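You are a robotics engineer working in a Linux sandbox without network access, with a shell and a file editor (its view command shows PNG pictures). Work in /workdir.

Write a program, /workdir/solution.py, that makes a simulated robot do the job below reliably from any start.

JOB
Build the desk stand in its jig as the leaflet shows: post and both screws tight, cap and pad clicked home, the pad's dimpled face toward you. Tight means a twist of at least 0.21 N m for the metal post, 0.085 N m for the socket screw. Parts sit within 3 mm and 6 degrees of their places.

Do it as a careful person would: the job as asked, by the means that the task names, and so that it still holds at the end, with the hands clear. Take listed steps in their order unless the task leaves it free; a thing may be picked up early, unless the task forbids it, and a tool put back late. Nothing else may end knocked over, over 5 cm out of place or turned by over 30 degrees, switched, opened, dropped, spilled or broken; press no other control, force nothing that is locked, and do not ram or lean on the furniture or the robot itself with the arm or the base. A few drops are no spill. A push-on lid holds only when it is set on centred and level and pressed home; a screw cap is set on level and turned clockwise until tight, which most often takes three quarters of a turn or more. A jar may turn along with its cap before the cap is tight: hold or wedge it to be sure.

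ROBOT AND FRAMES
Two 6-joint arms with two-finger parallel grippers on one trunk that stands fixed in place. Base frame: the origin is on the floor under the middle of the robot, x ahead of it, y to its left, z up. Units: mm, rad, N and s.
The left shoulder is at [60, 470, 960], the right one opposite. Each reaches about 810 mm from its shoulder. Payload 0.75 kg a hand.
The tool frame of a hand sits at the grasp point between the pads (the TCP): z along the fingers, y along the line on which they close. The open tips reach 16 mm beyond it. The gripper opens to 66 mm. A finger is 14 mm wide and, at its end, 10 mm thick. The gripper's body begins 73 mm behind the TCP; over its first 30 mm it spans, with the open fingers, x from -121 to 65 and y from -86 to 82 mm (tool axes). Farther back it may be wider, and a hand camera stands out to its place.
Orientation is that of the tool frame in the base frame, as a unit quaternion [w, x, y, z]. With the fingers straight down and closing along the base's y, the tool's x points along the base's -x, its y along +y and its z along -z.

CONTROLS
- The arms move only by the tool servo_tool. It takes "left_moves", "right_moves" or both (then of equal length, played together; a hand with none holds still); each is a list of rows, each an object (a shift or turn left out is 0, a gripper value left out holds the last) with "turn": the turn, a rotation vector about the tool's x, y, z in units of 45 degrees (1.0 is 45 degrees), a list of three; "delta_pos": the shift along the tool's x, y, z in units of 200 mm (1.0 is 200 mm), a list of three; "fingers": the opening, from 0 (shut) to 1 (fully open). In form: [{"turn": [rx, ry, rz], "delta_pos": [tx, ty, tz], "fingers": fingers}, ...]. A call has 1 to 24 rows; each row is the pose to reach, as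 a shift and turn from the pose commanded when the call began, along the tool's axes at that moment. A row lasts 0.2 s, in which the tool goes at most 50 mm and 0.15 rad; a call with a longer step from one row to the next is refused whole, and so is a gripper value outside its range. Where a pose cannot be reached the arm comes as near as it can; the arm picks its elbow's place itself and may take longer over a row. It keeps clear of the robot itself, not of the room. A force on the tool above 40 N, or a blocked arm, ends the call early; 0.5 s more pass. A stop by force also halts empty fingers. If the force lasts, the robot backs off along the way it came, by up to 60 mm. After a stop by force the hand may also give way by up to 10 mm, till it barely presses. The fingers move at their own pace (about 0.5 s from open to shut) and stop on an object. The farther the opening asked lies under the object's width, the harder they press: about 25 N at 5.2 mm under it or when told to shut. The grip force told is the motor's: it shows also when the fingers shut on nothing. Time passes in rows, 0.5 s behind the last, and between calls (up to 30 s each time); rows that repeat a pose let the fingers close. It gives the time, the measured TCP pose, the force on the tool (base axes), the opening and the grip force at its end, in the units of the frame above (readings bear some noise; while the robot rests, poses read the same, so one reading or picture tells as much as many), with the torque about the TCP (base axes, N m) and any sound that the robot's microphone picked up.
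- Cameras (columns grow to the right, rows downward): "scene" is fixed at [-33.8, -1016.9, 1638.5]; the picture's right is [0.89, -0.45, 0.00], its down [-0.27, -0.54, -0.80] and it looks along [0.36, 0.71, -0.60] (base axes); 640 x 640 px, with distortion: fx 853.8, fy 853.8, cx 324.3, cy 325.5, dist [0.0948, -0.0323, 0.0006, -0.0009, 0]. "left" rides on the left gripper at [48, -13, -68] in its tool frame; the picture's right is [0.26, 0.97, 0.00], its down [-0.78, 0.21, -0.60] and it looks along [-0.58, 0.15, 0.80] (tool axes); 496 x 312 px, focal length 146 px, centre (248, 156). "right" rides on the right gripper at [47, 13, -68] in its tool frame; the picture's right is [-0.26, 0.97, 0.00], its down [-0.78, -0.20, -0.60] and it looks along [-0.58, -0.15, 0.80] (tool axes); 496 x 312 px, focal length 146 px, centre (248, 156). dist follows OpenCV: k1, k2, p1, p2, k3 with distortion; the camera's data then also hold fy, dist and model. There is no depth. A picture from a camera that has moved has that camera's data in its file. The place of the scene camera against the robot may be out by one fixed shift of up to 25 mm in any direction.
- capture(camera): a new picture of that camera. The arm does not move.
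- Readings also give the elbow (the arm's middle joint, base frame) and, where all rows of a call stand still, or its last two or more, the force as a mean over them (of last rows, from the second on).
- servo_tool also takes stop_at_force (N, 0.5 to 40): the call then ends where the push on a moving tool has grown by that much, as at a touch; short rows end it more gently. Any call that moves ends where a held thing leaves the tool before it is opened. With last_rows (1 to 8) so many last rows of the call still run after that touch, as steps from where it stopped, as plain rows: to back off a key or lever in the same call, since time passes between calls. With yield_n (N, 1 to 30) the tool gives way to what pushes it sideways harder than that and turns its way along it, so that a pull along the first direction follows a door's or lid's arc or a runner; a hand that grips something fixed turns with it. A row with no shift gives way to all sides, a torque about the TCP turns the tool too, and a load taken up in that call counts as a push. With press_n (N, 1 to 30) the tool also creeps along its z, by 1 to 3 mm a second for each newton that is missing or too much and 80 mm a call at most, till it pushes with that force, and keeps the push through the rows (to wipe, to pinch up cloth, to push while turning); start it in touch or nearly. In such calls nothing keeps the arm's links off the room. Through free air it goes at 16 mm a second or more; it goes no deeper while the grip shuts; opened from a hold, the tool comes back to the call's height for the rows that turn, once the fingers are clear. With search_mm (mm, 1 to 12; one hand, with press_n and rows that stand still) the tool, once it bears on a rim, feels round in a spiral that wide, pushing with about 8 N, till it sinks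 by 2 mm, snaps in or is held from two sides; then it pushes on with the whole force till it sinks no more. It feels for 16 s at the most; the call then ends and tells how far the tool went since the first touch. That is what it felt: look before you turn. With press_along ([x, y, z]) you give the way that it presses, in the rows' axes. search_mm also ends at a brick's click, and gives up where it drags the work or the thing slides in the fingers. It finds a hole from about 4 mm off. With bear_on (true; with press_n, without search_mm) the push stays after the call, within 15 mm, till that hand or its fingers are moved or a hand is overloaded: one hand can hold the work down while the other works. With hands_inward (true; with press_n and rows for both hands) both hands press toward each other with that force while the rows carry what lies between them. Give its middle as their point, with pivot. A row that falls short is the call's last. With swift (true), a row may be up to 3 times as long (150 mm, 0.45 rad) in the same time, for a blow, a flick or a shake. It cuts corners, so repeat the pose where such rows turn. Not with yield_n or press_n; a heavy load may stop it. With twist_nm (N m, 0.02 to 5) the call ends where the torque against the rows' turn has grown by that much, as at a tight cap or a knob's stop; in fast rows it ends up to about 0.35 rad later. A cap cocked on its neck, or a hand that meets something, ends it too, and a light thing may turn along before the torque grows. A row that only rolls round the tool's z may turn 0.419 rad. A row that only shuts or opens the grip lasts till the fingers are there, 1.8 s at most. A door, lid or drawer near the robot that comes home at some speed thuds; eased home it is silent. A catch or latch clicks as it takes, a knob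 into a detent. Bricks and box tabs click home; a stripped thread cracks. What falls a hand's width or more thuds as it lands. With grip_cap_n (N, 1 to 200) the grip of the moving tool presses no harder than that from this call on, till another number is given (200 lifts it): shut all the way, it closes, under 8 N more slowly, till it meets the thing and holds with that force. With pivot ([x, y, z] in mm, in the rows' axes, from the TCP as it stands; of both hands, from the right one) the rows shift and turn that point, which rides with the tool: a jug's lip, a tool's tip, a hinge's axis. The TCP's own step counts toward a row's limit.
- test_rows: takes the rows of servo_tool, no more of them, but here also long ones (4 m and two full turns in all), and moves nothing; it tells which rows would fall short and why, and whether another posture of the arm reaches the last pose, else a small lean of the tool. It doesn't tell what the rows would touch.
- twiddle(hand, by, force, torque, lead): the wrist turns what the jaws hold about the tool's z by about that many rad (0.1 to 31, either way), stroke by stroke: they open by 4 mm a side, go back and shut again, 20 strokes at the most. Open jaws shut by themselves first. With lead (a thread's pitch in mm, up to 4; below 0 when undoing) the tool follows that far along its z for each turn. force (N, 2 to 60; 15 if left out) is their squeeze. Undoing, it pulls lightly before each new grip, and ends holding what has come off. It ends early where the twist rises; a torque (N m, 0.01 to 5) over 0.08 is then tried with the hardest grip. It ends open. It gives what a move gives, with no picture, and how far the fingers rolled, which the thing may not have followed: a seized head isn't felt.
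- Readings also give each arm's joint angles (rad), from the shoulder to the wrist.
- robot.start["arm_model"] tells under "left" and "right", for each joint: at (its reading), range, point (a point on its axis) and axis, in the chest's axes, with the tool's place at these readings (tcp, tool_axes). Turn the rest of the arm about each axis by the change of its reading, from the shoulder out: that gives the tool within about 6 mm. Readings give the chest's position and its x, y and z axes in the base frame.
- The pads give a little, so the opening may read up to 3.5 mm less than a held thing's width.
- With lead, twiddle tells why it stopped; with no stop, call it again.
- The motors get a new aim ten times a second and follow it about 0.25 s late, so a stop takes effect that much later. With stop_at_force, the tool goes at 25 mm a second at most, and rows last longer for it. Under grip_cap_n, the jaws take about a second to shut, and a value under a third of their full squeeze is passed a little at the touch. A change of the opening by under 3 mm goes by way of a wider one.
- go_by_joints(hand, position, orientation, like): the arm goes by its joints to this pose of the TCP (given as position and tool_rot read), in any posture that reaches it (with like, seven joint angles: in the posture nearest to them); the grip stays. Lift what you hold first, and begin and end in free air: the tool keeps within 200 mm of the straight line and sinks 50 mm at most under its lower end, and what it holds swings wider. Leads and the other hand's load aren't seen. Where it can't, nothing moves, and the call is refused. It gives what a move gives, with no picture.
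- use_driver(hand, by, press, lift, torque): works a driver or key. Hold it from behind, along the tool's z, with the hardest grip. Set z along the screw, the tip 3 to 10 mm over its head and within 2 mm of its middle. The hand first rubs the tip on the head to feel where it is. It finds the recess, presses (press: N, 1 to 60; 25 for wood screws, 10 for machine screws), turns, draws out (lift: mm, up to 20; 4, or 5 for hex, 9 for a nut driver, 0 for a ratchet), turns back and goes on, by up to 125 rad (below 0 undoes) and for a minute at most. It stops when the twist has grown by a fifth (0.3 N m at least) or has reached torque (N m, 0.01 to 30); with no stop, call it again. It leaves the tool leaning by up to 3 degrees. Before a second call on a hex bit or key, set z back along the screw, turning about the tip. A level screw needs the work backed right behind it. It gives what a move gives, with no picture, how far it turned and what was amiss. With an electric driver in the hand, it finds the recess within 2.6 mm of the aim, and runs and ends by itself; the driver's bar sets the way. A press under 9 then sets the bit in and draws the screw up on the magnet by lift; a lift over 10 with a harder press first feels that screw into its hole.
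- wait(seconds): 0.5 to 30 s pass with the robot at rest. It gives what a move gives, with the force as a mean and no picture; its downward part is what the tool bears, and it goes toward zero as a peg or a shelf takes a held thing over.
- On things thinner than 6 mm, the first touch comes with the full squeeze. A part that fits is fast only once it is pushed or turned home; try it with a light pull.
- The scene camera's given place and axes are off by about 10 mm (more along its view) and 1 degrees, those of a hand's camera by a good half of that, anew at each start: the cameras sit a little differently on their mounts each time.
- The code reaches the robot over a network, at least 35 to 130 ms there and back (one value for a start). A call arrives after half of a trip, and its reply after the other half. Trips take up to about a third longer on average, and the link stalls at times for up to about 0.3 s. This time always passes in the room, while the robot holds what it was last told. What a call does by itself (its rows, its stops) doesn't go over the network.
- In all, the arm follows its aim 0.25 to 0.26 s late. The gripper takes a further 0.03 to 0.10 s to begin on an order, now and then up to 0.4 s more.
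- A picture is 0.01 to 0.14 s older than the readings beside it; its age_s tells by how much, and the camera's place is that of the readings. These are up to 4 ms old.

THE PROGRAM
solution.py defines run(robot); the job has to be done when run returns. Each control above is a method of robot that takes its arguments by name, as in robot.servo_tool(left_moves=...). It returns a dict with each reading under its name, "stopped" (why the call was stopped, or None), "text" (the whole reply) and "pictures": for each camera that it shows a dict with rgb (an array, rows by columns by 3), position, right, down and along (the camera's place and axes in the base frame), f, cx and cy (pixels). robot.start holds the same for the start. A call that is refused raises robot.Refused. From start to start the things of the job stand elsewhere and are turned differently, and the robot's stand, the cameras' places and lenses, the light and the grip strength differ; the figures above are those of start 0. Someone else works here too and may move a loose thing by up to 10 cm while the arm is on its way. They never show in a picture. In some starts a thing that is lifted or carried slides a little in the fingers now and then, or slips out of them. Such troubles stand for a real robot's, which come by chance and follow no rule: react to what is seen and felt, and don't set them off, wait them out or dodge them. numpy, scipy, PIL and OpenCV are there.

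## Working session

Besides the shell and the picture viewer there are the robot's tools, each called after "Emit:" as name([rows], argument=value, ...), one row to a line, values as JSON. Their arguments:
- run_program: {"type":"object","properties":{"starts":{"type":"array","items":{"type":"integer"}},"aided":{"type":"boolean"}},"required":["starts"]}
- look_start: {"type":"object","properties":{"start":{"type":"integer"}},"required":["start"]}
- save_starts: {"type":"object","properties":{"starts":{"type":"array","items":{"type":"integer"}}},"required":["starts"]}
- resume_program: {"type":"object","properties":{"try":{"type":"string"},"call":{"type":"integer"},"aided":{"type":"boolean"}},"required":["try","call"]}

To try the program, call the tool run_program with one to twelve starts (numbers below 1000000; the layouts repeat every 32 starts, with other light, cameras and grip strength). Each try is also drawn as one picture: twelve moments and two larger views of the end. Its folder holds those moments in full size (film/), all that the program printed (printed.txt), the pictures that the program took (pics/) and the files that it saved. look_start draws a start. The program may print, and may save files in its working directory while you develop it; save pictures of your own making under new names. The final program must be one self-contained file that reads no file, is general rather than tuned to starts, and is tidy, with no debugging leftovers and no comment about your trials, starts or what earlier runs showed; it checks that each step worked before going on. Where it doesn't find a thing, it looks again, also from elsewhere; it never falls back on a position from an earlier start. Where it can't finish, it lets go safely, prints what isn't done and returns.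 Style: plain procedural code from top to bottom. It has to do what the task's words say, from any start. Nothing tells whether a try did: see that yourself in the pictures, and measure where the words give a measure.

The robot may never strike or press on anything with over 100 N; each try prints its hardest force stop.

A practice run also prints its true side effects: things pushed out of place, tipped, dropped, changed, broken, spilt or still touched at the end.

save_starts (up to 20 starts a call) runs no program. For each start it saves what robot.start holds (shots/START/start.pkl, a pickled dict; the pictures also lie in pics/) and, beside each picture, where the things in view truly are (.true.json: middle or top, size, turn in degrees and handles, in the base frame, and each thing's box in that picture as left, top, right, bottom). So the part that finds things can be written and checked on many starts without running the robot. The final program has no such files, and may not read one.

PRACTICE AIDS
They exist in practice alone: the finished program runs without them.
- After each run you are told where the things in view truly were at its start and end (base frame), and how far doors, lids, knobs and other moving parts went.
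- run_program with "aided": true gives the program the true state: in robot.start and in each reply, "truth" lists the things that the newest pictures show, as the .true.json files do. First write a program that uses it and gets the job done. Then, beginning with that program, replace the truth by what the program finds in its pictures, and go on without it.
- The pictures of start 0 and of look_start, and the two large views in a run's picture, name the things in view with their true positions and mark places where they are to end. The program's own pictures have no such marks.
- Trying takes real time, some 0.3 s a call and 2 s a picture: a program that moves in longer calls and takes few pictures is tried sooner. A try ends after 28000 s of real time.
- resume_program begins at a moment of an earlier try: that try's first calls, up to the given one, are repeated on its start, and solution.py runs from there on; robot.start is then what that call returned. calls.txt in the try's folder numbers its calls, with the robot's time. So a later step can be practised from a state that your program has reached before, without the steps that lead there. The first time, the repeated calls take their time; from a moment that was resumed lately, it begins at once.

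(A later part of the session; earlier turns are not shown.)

```bash
cd /workdir && ls && wc -l src/*.py main.py
```

```text
__pycache__
ba.py
ba2.py
build.py
c1.pkl
c1.py
c2.py
c3.pkl
c3.py
c3w.pkl
c4.py
cal.py
calls.py
cmdtrack.py
dbg.py
dev.py
dim.py
e1.py
e2.py
e3.py
ed.py
ex.py
f1.py
f2.pkl
f2.py
f3.py
hooks.py
inhand.py
kin.py
lg.py
m039.py
main.py
mp.py
mv.py
o1.txt
o2.txt
ortho.py
part.sh
pics
pl.sh
play.py
plshow.py
r1.py
rec.py
rel.py
rp.py
runs
shots
show.py
smoke.py
sol_full.py
sol_short.py
solution.py
src
src_039
src_ctx4
src_ctx5
src_ctx6
start0
summ.py
sv.py
t1.py
t10.py
t11.py
t12.py
t13.py
t14.py
t15.py
t16.py
t17.py
t18.py
t19.py
t2.py
t20.py
t3.py
t4.py
t5.py
t6.py
t7.py
t8.py
t9.py
tracer.py
tt.sh
v
vis.py
   310 src/p1_geometry.py
   173 src/p2_filter.py
   273 src/p3_sight.py
   258 src/p4_motion.py
   326 src/p5_finding.py
   594 src/p6_handling.py
   144 src/p7_job.py
  2078 main.py
  4156 total
```

```bash
cd /workdir && cat src/p1_geometry.py src/p2*.py
```

```text
"""Builds the desk stand of the leaflet in its jig.

The hand cameras are matched against edge models of the parts. One Kalman filter holds the
errors of both arms and the pose of every thing, so a held part and its seat are always
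known against each other. Lengths are in mm, angles in rad, poses are 4 x 4 matrices.
"""
import functools
import itertools

import cv2
import numpy as np
from scipy.spatial.transform import Rotation

# ---------------------------------------------------------------- poses

DEG = np.pi / 180
UP = np.array([0., 0., 1.])
DOWN = np.diag([-1., 1., -1.])
FREE = 1e4


def frame(R=np.eye(3), p=(0, 0, 0)):
    T = np.eye(4)
    T[:3, :3], T[:3, 3] = R, p
    return T


def rot_y(a):
    c, s = np.cos(a), np.sin(a)
    return np.array([[c, 0, s], [0, 1, 0], [-s, 0, c]])


def rot_z(a):
    c, s = np.cos(a), np.sin(a)
    return np.array([[c, -s, 0], [s, c, 0], [0, 0, 1]])


def at(x=0., y=0., z=0., yaw=0.):
    return frame(rot_z(yaw), (x, y, z))


def yaw_of(T):
    return np.arctan2(T[1, 0], T[0, 0])


def wrap(a):
    return (a + np.pi) % (2 * np.pi) - np.pi


def invert(T):
    return frame(T[:3, :3].T, -T[:3, 3] @ T[:3, :3])


def apply(T, points):
    return points @ T[:3, :3].T + T[:3, 3]


def from_twist(d):
    return frame(Rotation.from_rotvec(d[3:]).as_matrix(), d[:3])


def to_twist(T):
    return np.r_[T[:3, 3], Rotation.from_matrix(T[:3, :3]).as_rotvec()]


def adjoint(T):
    A = np.zeros((6, 6))
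    A[:3, :3] = A[3:, 3:] = T[:3, :3]
    A[:3, 3:] = np.cross(T[:3, 3], T[:3, :3].T).T
    return A


def spread(side, height, lean, turn):
    """Standard deviations of a pose: mm sideways, mm upward, degrees of lean and of turn."""
    return np.array([side, side, height, lean * DEG, lean * DEG, turn * DEG])


# ---------------------------------------------------------------- the robot

HANDS = ('left', 'right')
OTHER = {'left': 'right', 'right': 'left'}
SIDE = {'left': -1, 'right': 1}
SHOULDER = {'left': np.array([60., 470., 960.]), 'right': np.array([60., -470., 960.])}
UPPER_ARM, FOREARM, WRIST = np.array([59.55, 0., 299.95]), 300., 199.8
JOINT_LOW = np.array([-2.9, -1.7, 0.3, -2.9, 0.15, -2.9])
JOINT_HIGH = np.array([2.9, 1.17, 3.0, 2.9, 2.1, 2.9])
OPENING = 66.
MOUNT = {hand: frame(Rotation.from_matrix([[-.2560 * s, -.7750, -.5778], [.9667, -.2053 * s, -.1530 * s],
                                           [0, -.5977, .8017]]).as_matrix(), (48, 12.9 * s, -67.6))
         for hand, s in SIDE.items()}
# A finger in tool axes, y counted outward from its gripping face: the hulls of its two halves, its clear edges.
FINGER_BLADE = np.array([[7.3, .2, 16.8], [.4, .1, 16.6], [-2.4, .7, 11.6], [9.7, 3.4, 13.9], [18.2, 21.2, -27.4],
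                         [-23, 6.3, -46.4], [22, 7.4, -55], [-26, 7, -64], [22, 7, -62]])
FINGER_ROOT = np.array([[18.2, 21.2, -27.4], [20, 31, -36], [22, 41, -48], [22, 45, -60], [22, 7.4, -55], [0, 9, -62]])
FINGER_EDGES = np.array([[[7.3, .25, 16.77], [.43, .15, 16.55], [3, 1, 8]],
                         [[-2.37, .68, 11.63], [-22.96, 6.29, -46.42], [0, 2, 0]],
                         [[9.67, 3.39, 13.85], [18.15, 21.2, -27.43], [10, 4, -15]],
                         [[5.63, 3.61, -13.82], [10.53, 6.2, -39.86], [14, 5, -25]],
                         [[21.98, 7.41, -55.19], [.26, 9.52, -54.76], [10, 8, -62]],
                         [[13.7, 6.67, -45.32], [20.88, 7.58, -53.01], [22, 6, -42]]])


def chain(hand, q):
    """The tool's pose at joint angles q, each joint's axis and a point on it, and the links' directions."""
    s, shoulder = SIDE[hand], SHOULDER[hand]
    R1 = rot_z(s * q[0]) @ rot_y(q[1])
    R3 = R1 @ rot_y(q[2]) @ rot_z(s * q[3])
    R5 = R3 @ rot_y(q[4]) @ rot_z(s * q[5])
    elbow = shoulder + R1 @ UPPER_ARM
    wrist = elbow + FOREARM * R3[:, 2]
    axes = np.array([s * UP, R1[:, 1], R1[:, 1], s * R3[:, 2], R3[:, 1], s * R5[:, 2]])
    points = np.array([shoulder, shoulder, elbow, wrist, wrist, wrist])
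    links = np.array([(elbow - shoulder) / FOREARM, R3[:, 2], R5[:, 2], R5[:, 0]])
    return frame(R5, wrist + WRIST * R5[:, 2]), axes, points, links


def joints_for(hand, T):
    s, R = SIDE[hand], T[:3, :3]
    w = T[:3, 3] - WRIST * R[:, 2] - SHOULDER[hand]
    upper, crook = np.linalg.norm(UPPER_ARM), np.arctan2(UPPER_ARM[0], UPPER_ARM[2])
    bend = np.arccos(np.clip((w @ w - upper ** 2 - FOREARM ** 2) / (2 * upper * FOREARM), -1, 1))
    waist = np.arctan2(w[1], w[0])
    lean = np.arctan2(np.hypot(w[0], w[1]), w[2]) - np.arctan2(FOREARM * np.sin(bend), upper + FOREARM * np.cos(bend))
    M = (rot_z(waist) @ rot_y(lean + bend)).T @ R
    return np.array([s * waist, lean - crook, bend + crook, s * np.arctan2(M[1, 2], M[0, 2]),
                     np.arccos(np.clip(M[2, 2], -1, 1)), s * np.arctan2(M[2, 1], -M[2, 0])])


def stretch(hand, T):
    return np.linalg.norm(T[:3, 3] - WRIST * T[:3, 2] - SHOULDER[hand])


# ---------------------------------------------------------------- the things

TABLE = 750.
DISC, BLOCK = 0, 1


def disc(x, y, z0, z1, radius, hole=0., rims=2):
    """A round solid. Both of its rims show as edges, or the upper one, or none."""
    return DISC, x, y, z0, z1, radius, hole, 0., rims


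def block(x, y, z0, z1, length, width, yaw=0., rims=2):
    return BLOCK, x, y, z0, z1, length / 2, width / 2, yaw * DEG, rims


def tower(x, length, top):
    return [block(x, 0, 8, top, length, 33.6)] + [block(x, y, top, top + 5.5, length, 4.5) for y in (-14.55, 14.55)]


BOARD_POSTS = -107.5 + 43 * np.arange(6)
SHAPES = {
    'jig': [block(68, 0, 0, 8, 263, 122)] + tower(136.5, 28, 142) + tower(175.5, 20, 158.5)
    + [block(48.6 * np.cos(a * DEG), 48.6 * np.sin(a * DEG), 8, 12, 5.5, 24, a) for a in (45, 135, 225, 315)]
    + [block(x, -52.3, 8, 13, 6, 11) for x in (-9.4, 9.4)] + [block(0, -61, 8, 12, 30, 6, rims=0)]
    + [disc(x, y, 8, 12, 5.5, rims=0) for x in (-54, 190) for y in (-52, 52)],
    'tray': [block(0, 0, 0, 6, 165, 70, rims=1)] + [s for x in (-47.5, 47.5) for s in (disc(x, 0, 6, 16, 13), disc(x, 0, 16, 21, 6.5))],
    'board': [block(0, -1, 0, 6, 250, 60, rims=1)] + [disc(x, 0, 6, 16, 7.5) for x in BOARD_POSTS[:4]]
    + [disc(x, 0, 16, 21, 5.3) for x in BOARD_POSTS[:2]] + [disc(x, 0, 6, 17, 8.2, 3.7) for x in BOARD_POSTS[4:]],
    'rack': [block(0, -35, 0, 6, 180, 125, rims=1), block(-4, -65, 6, 23, 132, 54, rims=0)]
    + [block(x, 0, 6, 48, 12, 30, rims=0) for x in (-33, 33)],
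    'foot': [disc(0, 0, 0, 3.5, 45), block(0, -50, 0, 3.5, 12, 14), disc(0, 0, 3.5, 34.5, 7.8), disc(0, 0, 34.5, 52, 3.6)],
    'weight': [disc(0, 0, 0, 6, 28, 8.3)],
    'dome': [disc(0, 0, 0, 4, 45), disc(0, 0, 4, 14, 38, rims=0), disc(0, 0, 14, 24, 26, rims=0),
             disc(0, 0, 24, 33, 19.5, 7.9)],
    'post': [disc(0, 0, 0, 81, 16), disc(0, 0, 81, 111, 10.6)],
    'sleeve': [disc(0, 0, 0, 80, 20, 17.2)],
    'collar': [disc(0, 0, 0, 19, 21, 11.9), block(30, 0, 0, 12, 30, 17.4), disc(50, 0, 0, 12, 12), disc(50, 0, 12, 30.5, 5.1, 3.2)],
    'cap': [disc(0, 0, 0, 11, 19.6), disc(0, 0, 11, 15, 12, rims=0)],
    'nylon': [disc(0, 0, 0, 2, 12, 5.8)],
    'arm': [disc(0, 0, 0, 13.3, 12, 6), block(40, 0, 0, 13.3, 66, 17.5), block(80.3, 0, 0, 13.3, 17.4, 24), disc(89, 0, 0, 13.3, 12),
            disc(89, 0, 13.3, 32, 5.1, 3.2)],
    'cup': [disc(0, 0, 0, 5.4, 11, 3.2)],
    'screw': [disc(0, 0, 0, 12, 3), disc(0, 0, 12, 18, 4.8, 2.7)],
    'holder': [disc(0, 0, 0, 13.3, 12, 6), block(15, 0, 0, 13.3, 14, 17.5), block(34, 0, 0, 3, 24, 24), block(34, 0, 3, 32, 24, 17.5)],
    'pad': [block(0, 0, 19, 123, 86, 8), block(0, 0, 0, 19, 12, 4)],
}
# The leaning leaflet and the wall behind it, from the leaflet's lower edge.
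BACKDROP = [block(0, 100 + 16 * k, -5, 30 * (k + 1), 426, 200) for k in range(9)] + [block(0, 245, -5, 600, 1600, 100)]
FORKS = {'arm': np.array([136.5, 0, 141.5]), 'holder': np.array([175.5, 0, 157.5])}
FIXTURES = ('jig', 'tray', 'board', 'rack')
SCREWS, CLICKED = ('screw1', 'screw2'), ('cap', 'pad')
ROUND = ('weight', 'dome', 'post', 'sleeve', 'cap', 'nylon', 'cup', 'screw')
# How the parts lie that can fall over, with their middle over the origin.
LYING = {'post': frame(rot_y(90 * DEG), (-55.5, 0, 16)), 'sleeve': frame(rot_y(90 * DEG), (-40, 0, 20)),
         'screw': frame(rot_y(78 * DEG), (-8.8, 0, 2.5))}


def kind_of(name):
    return name.rstrip('12')


def is_lying(T):
    return bool(T[2, 2] < .7)


def edge_points(solids, eye, step):
    """Points and directions along the edges that the solids show to an eye."""
    points, ways, owners = [], [], []

    def line(a, b, owner):
        a, b = np.array(a, float), np.array(b, float)
        length = np.linalg.norm(b - a)
        n = int(length / step + .5)
        if n:
            points.append(a + np.outer((np.arange(n) + .5) / n, b - a))
            ways.append(np.tile((b - a) / length, (n, 1)))
            owners.append(np.full(n, owner))

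    for owner, (form, x, y, z0, z1, a, b, yaw, rims) in enumerate(solids):
        levels = (z1, z0)[:rims]
        if rims and form == DISC:
            for r in (a, b) if b else (a,):
                t = np.linspace(0, 2 * np.pi, max(12, int(2 * np.pi * r / step)), endpoint=False)
                for z in levels:
                    points.append(np.c_[x + r * np.cos(t), y + r * np.sin(t), np.full(len(t), z)])
                    ways.append(np.c_[-np.sin(t), np.cos(t), 0 * t])
                    owners.append(np.full(len(t), owner))
            away = np.hypot(eye[0] - x, eye[1] - y)
            for s in (-1, 1) if away > 1.05 * a else ():
                t = np.arctan2(eye[1] - y, eye[0] - x) + s * np.arccos(a / away)
                foot = x + a * np.cos(t), y + a * np.sin(t)
                line((*foot, z0), (*foot, z1), owner)
        elif rims:
            corners = np.array([[a, b], [-a, b], [-a, -b], [a, -b]]) @ rot_z(yaw)[:2, :2].T + [x, y]
            for i in range(4):
                line((*corners[i], z0), (*corners[i], z1), owner)
                for z in levels:
                    line((*corners[i], z), (*corners[i - 1], z), owner)
    points, ways, owners = np.vstack(points), np.vstack(ways), np.concatenate(owners)
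    tops = np.array([s[4] for s in solids])[owners]
    keep = np.ones(len(points), bool)
    for k, solid in enumerate(solids):
        keep &= (owners == k) | (tops > solid[4] + .3) | (clearance([solid], points) > .05)
    return points[keep], ways[keep]


def outline_of(solids, step=4.):
    """Points along all rims of the solids."""
    return edge_points([solid[:8] + (2,) for solid in solids], FREE * UP, step)[0]


def clearance(solids, points):
    """How far each point lies outside the solids (below zero: inside)."""
    nearest = np.full(points.shape[:-1], FREE)
    for form, x, y, z0, z1, a, b, yaw, _ in solids:
        p = points[..., :2] - [x, y]
        if form == DISC:
            r = np.hypot(p[..., 0], p[..., 1])
            side = np.maximum(r - a, b - r) if b else r - a
        else:
            side = (abs(p @ rot_z(yaw)[:2, :2]) - [a, b]).max(-1)
        nearest = np.minimum(nearest, np.maximum(side, np.maximum(z0 - points[..., 2], points[..., 2] - z1)))
    return nearest


def hidden(solids, points, eye, grow):
    """Which points the solids, grown a little, hide from an eye."""
    out = np.zeros(len(points), bool)
    sight = eye - points + 1e-9
    for form, x, y, z0, z1, a, b, yaw, _ in solids:
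        u, v = (z0 - grow - points[:, 2]) / sight[:, 2], (z1 + grow - points[:, 2]) / sight[:, 2]
        enter, leave = np.maximum(np.minimum(u, v), 0), np.minimum(np.maximum(u, v), 1)
        p, d = points[:, :2] - [x, y], sight[:, :2]
        if form == DISC:
            dd, pd = (d * d).sum(1), (p * d).sum(1)
            half = np.sqrt(np.maximum(pd * pd - dd * ((p * p).sum(1) - (a + grow) ** 2), 0))
            enter, leave = np.maximum(enter, (-pd - half) / dd), np.minimum(leave, (half - pd) / dd)
            hit = leave > enter
            if b:
                hit &= np.maximum(np.hypot(*(p + d * enter[:, None]).T), np.hypot(*(p + d * leave[:, None]).T)) > b - grow
        else:
            R, size = rot_z(yaw)[:2, :2], np.array([a, b]) + grow
            u, v = (-size - p @ R) / (d @ R), (size - p @ R) / (d @ R)
            hit = np.minimum(leave, np.maximum(u, v).min(1)) > np.maximum(enter, np.minimum(u, v).max(1))
        out |= hit
    return out


def extent(solids):
    """The middle and the radius of a ball round the solids."""
    ends = np.array([[x + sx * reach, y + sy * reach, z] for form, x, y, z0, z1, a, b, _, _ in solids
                     for reach in [np.hypot(a, b) if form == BLOCK else a]
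                     for sx, sy in ((1, 0), (-1, 0), (0, 1), (0, -1)) for z in (z0, z1)])
    middle = (ends.min(0) + ends.max(0)) / 2
    return middle, np.linalg.norm(ends - middle, axis=1).max()


BALL = {kind: extent(solids) for kind, solids in SHAPES.items()}
OUTLINE = {kind: outline_of(solids, max(4., BALL[kind][1] / 12)) for kind, solids in SHAPES.items()}


def middle_of(name, pose):
    return apply(pose, BALL[kind_of(name)][0])


def top_of(name, pose):
    return apply(pose, OUTLINE[kind_of(name)])[:, 2].max()


def levelled(name, pose):
    """The pose nearest to a given one in which a part stands or lies level."""
    if not is_lying(pose) or kind_of(name) not in LYING:
        return at(*pose[:3, 3], yaw_of(pose))
    lie = LYING[kind_of(name)]
    level = at(yaw=np.arctan2(pose[1, 2], pose[0, 2])) @ lie
    return at(*middle_of(name, pose) - middle_of(name, level)) @ level


# ---------------------------------------------------------------- what is known, and how well

NAMES = ('jig', 'tray', 'board', 'rack', 'foot', 'weight1', 'weight2', 'dome', 'post', 'sleeve', 'collar', 'cap',
         'nylon1', 'nylon2', 'arm', 'cup1', 'cup2', 'screw1', 'screw2', 'holder', 'pad')
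# The errors of an arm: joint offsets, play in the joints, sag (joint, link that loads it), the camera's seat.
SAG = ((1, 0), (1, 1), (1, 2), (2, 1), (2, 2), (3, 2), (4, 2), (3, 3), (4, 3), (5, 3))
PLAY, DRIFT = .17 * DEG, .1 * DEG
ARM_SPREAD = np.r_[np.array([1.2, 1.2, 1.2, 2, 2, 2]) * DEG, [PLAY] * 6,
                   np.array([.6, .7, .4, .6, .5, 1.2, 1.2, .4, .4, .4]) * DEG, spread(5, 6.5, .5, .5)]
ARM_SIZE = len(ARM_SPREAD)
SLOT = {hand: i * ARM_SIZE + np.arange(ARM_SIZE) for i, hand in enumerate(HANDS)}
SLOT.update({name: 2 * ARM_SIZE + 6 * i + np.arange(6) for i, name in enumerate(NAMES)})
SIZE = 2 * ARM_SIZE + 6 * len(NAMES)

READING = spread(.07, .07, .05, .05)

state = {}
things = {}


def begin(robot):
    things.clear()
    state.clear()
    state.update(robot=robot, random=np.random.default_rng(0), built=[], done=[], command=dict.fromkeys(HANDS), mount={},
                 sounds='', lost={}, dropped=None, trim={hand: np.zeros(3) for hand in HANDS},
                 errors={hand: np.zeros(ARM_SIZE) for hand in HANDS}, joints={hand: np.zeros(6) for hand in HANDS},
                 cov=np.diag(np.r_[ARM_SPREAD, ARM_SPREAD, np.zeros(6 * len(NAMES))] ** 2))
    take_reply(robot.start)
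    for hand in HANDS:
        tool = camera_reading(robot.start['pictures'][hand]) @ invert(MOUNT[hand])
        state['mount'][hand] = frame(p=-apply(invert(tool), np.array(robot.start[hand + '_position']))) @ MOUNT[hand]


def camera_reading(picture):
    axes = np.array([picture['right'], picture['down'], picture['along']]).T
    return frame(Rotation.from_matrix(axes).as_matrix(), picture['position'])


def joints_at(hand, T, rough, deviation):
    """Joint angles that agree best with a pose reading and with rough angles."""
    q = rough
    for _ in range(2):
        F, axes, points, _ = chain(hand, q)
        J = np.c_[np.cross(axes, T[:3, 3] - points), axes].T / READING[:, None]
        miss = np.r_[T[:3, 3] - F[:3, 3], Rotation.from_matrix(T[:3, :3] @ F[:3, :3].T).as_rotvec()] / READING
        q = q + np.linalg.solve(J.T @ J + np.eye(6) / deviation ** 2, J.T @ miss + (rough - q) / deviation ** 2)
    return q


def take_reply(reply):
    state['reply'] = reply
    for hand in HANDS:
        T = frame(Rotation.from_quat(np.roll(reply[hand + '_tool_rot'], -1)).as_matrix(), reply[hand + '_position'])
        set_joints(hand, joints_at(hand, T, np.delete(reply[hand + '_joint angles'], 2), .04 * DEG))
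    return reply


def gap_of(hand):
    return state['reply'][hand + '_finger_gap']


def set_joints(hand, q):
    """Notes new joint readings. The play of each joint that moved is unknown again, and its offset drifts."""
    moved = abs(q - state['joints'][hand])
    kept = np.exp(-.25 * (moved / PLAY) ** 2)
    offsets, slots, cov = SLOT[hand][:6], SLOT[hand][6:12], state['cov']
    cov[offsets, offsets] += DRIFT ** 2 * np.minimum(moved + moved.mean(), 1)
    cov[slots] *= kept[:, None]
    cov[:, slots] *= kept
    cov[slots, slots] += PLAY ** 2 * (1 - kept ** 2)
    state['errors'][hand][6:12] *= kept
    state['joints'][hand] = q


def error_basis(hand, q):
    _, axes, _, links = chain(hand, q)
    moments = axes @ np.cross(UP, links).T
    basis = np.c_[np.eye(6), np.eye(6), np.zeros((6, len(SAG)))]
    for k, (joint, link) in enumerate(SAG):
        basis[joint, 12 + k] = moments[joint, link]
    return basis


def locate(name):
    """The true pose of a hand, a thing or the room (None), and how it hangs on the filter's state."""
    J = np.zeros((6, SIZE))
    if name is None:
        return np.eye(4), J
    if name in HANDS:
        q = state['joints'][name]
        basis = error_basis(name, q)
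        T, axes, points, _ = chain(name, q + basis @ state['errors'][name][:-6])
        J[:, SLOT[name][:-6]] = np.c_[np.cross(points, axes), axes].T @ basis
        return T, J
    T, J = locate(things[name]['on'])
    T = T @ things[name]['pose']
    J[:, SLOT[name]] = adjoint(T)
    return T, J


def pose_of(name):
    return pose_of(things[name]['on']) @ things[name]['pose'] if name in things else locate(name)[0]


def camera_seat(hand):
    d = state['errors'][hand][-6:]
    return frame(from_twist(d)[:3, :3] @ MOUNT[hand][:3, :3], MOUNT[hand][:3, 3] + d[:3])


def locate_camera(hand):
    T, J = locate(hand)
    seat = camera_seat(hand)
    J[:, SLOT[hand][-6:]] = adjoint(T @ frame(p=seat[:3, 3]))
    return T @ seat, J


def correct(J, information, twist):
    """Kalman step for a measured twist that hangs on the state by J."""
    PJ = state['cov'] @ J.T
    gain = PJ @ np.linalg.solve(np.eye(6) + information @ J @ PJ, information)
    change, cov = gain @ twist, state['cov'] - gain @ PJ.T
    state['cov'] = (cov + cov.T) / 2
    for hand in HANDS:
        state['errors'][hand] += change[SLOT[hand]]
    for name, thing in things.items():
        thing['pose'] = thing['pose'] @ from_twist(change[SLOT[name]])


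def loosen(name, deviations, axes=np.eye(4)):
    """Adds doubt to a thing's pose, given in axes that are placed in the thing's own frame."""
    A = adjoint(axes)
    state['cov'][np.ix_(SLOT[name], SLOT[name])] += A @ np.diag(deviations ** 2) @ A.T


def shift_doubt(name, pose, side, turn, height=.1):
    """The covariance of a loose thing that may have shifted and turned on the ground."""
    A = adjoint(frame(pose[:3, :3].T, BALL[kind_of(name)][0]))
    return A @ np.diag(spread(side, height, height, turn * (is_lying(pose) or kind_of(name) not in ROUND)) ** 2) @ A.T


def loosen_on_ground(name, side, turn, height=.1):
    state['cov'][np.ix_(SLOT[name], SLOT[name])] += shift_doubt(name, pose_of(name), side, turn, height)


def put(name, on, pose, deviations):
    """Starts a thing afresh at a pose on another one."""
    things[name] = {'on': on, 'pose': pose}
    state['cov'][SLOT[name]] = 0
    state['cov'][:, SLOT[name]] = 0
    loosen(name, deviations)


def put_loose(name, pose, height=.1):
    put(name, None, pose, np.zeros(6))
    loosen_on_ground(name, 3, 6, height)


def hand_over(name, on):
    """From now on the thing rides on another one, or on a hand, or on the room."""
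    (T, J), (base, base_J) = locate(name), locate(on)
    A = np.eye(SIZE)
    A[SLOT[name]] = adjoint(invert(T)) @ (J - base_J)
    state['cov'] = A @ state['cov'] @ A.T
    things[name] = {'on': on, 'pose': invert(base) @ T}


def pin(name, spot, base, place, deviations):
    """Tells the filter that a spot of a thing lies at a place of its base, within the deviations."""
    (T, J), (B, base_J) = locate(name), locate(base)
    T, B = T @ spot, B @ place
    correct(adjoint(invert(B)) @ (J - base_J), np.diag(deviations ** -2.), -to_twist(invert(B) @ T))
```

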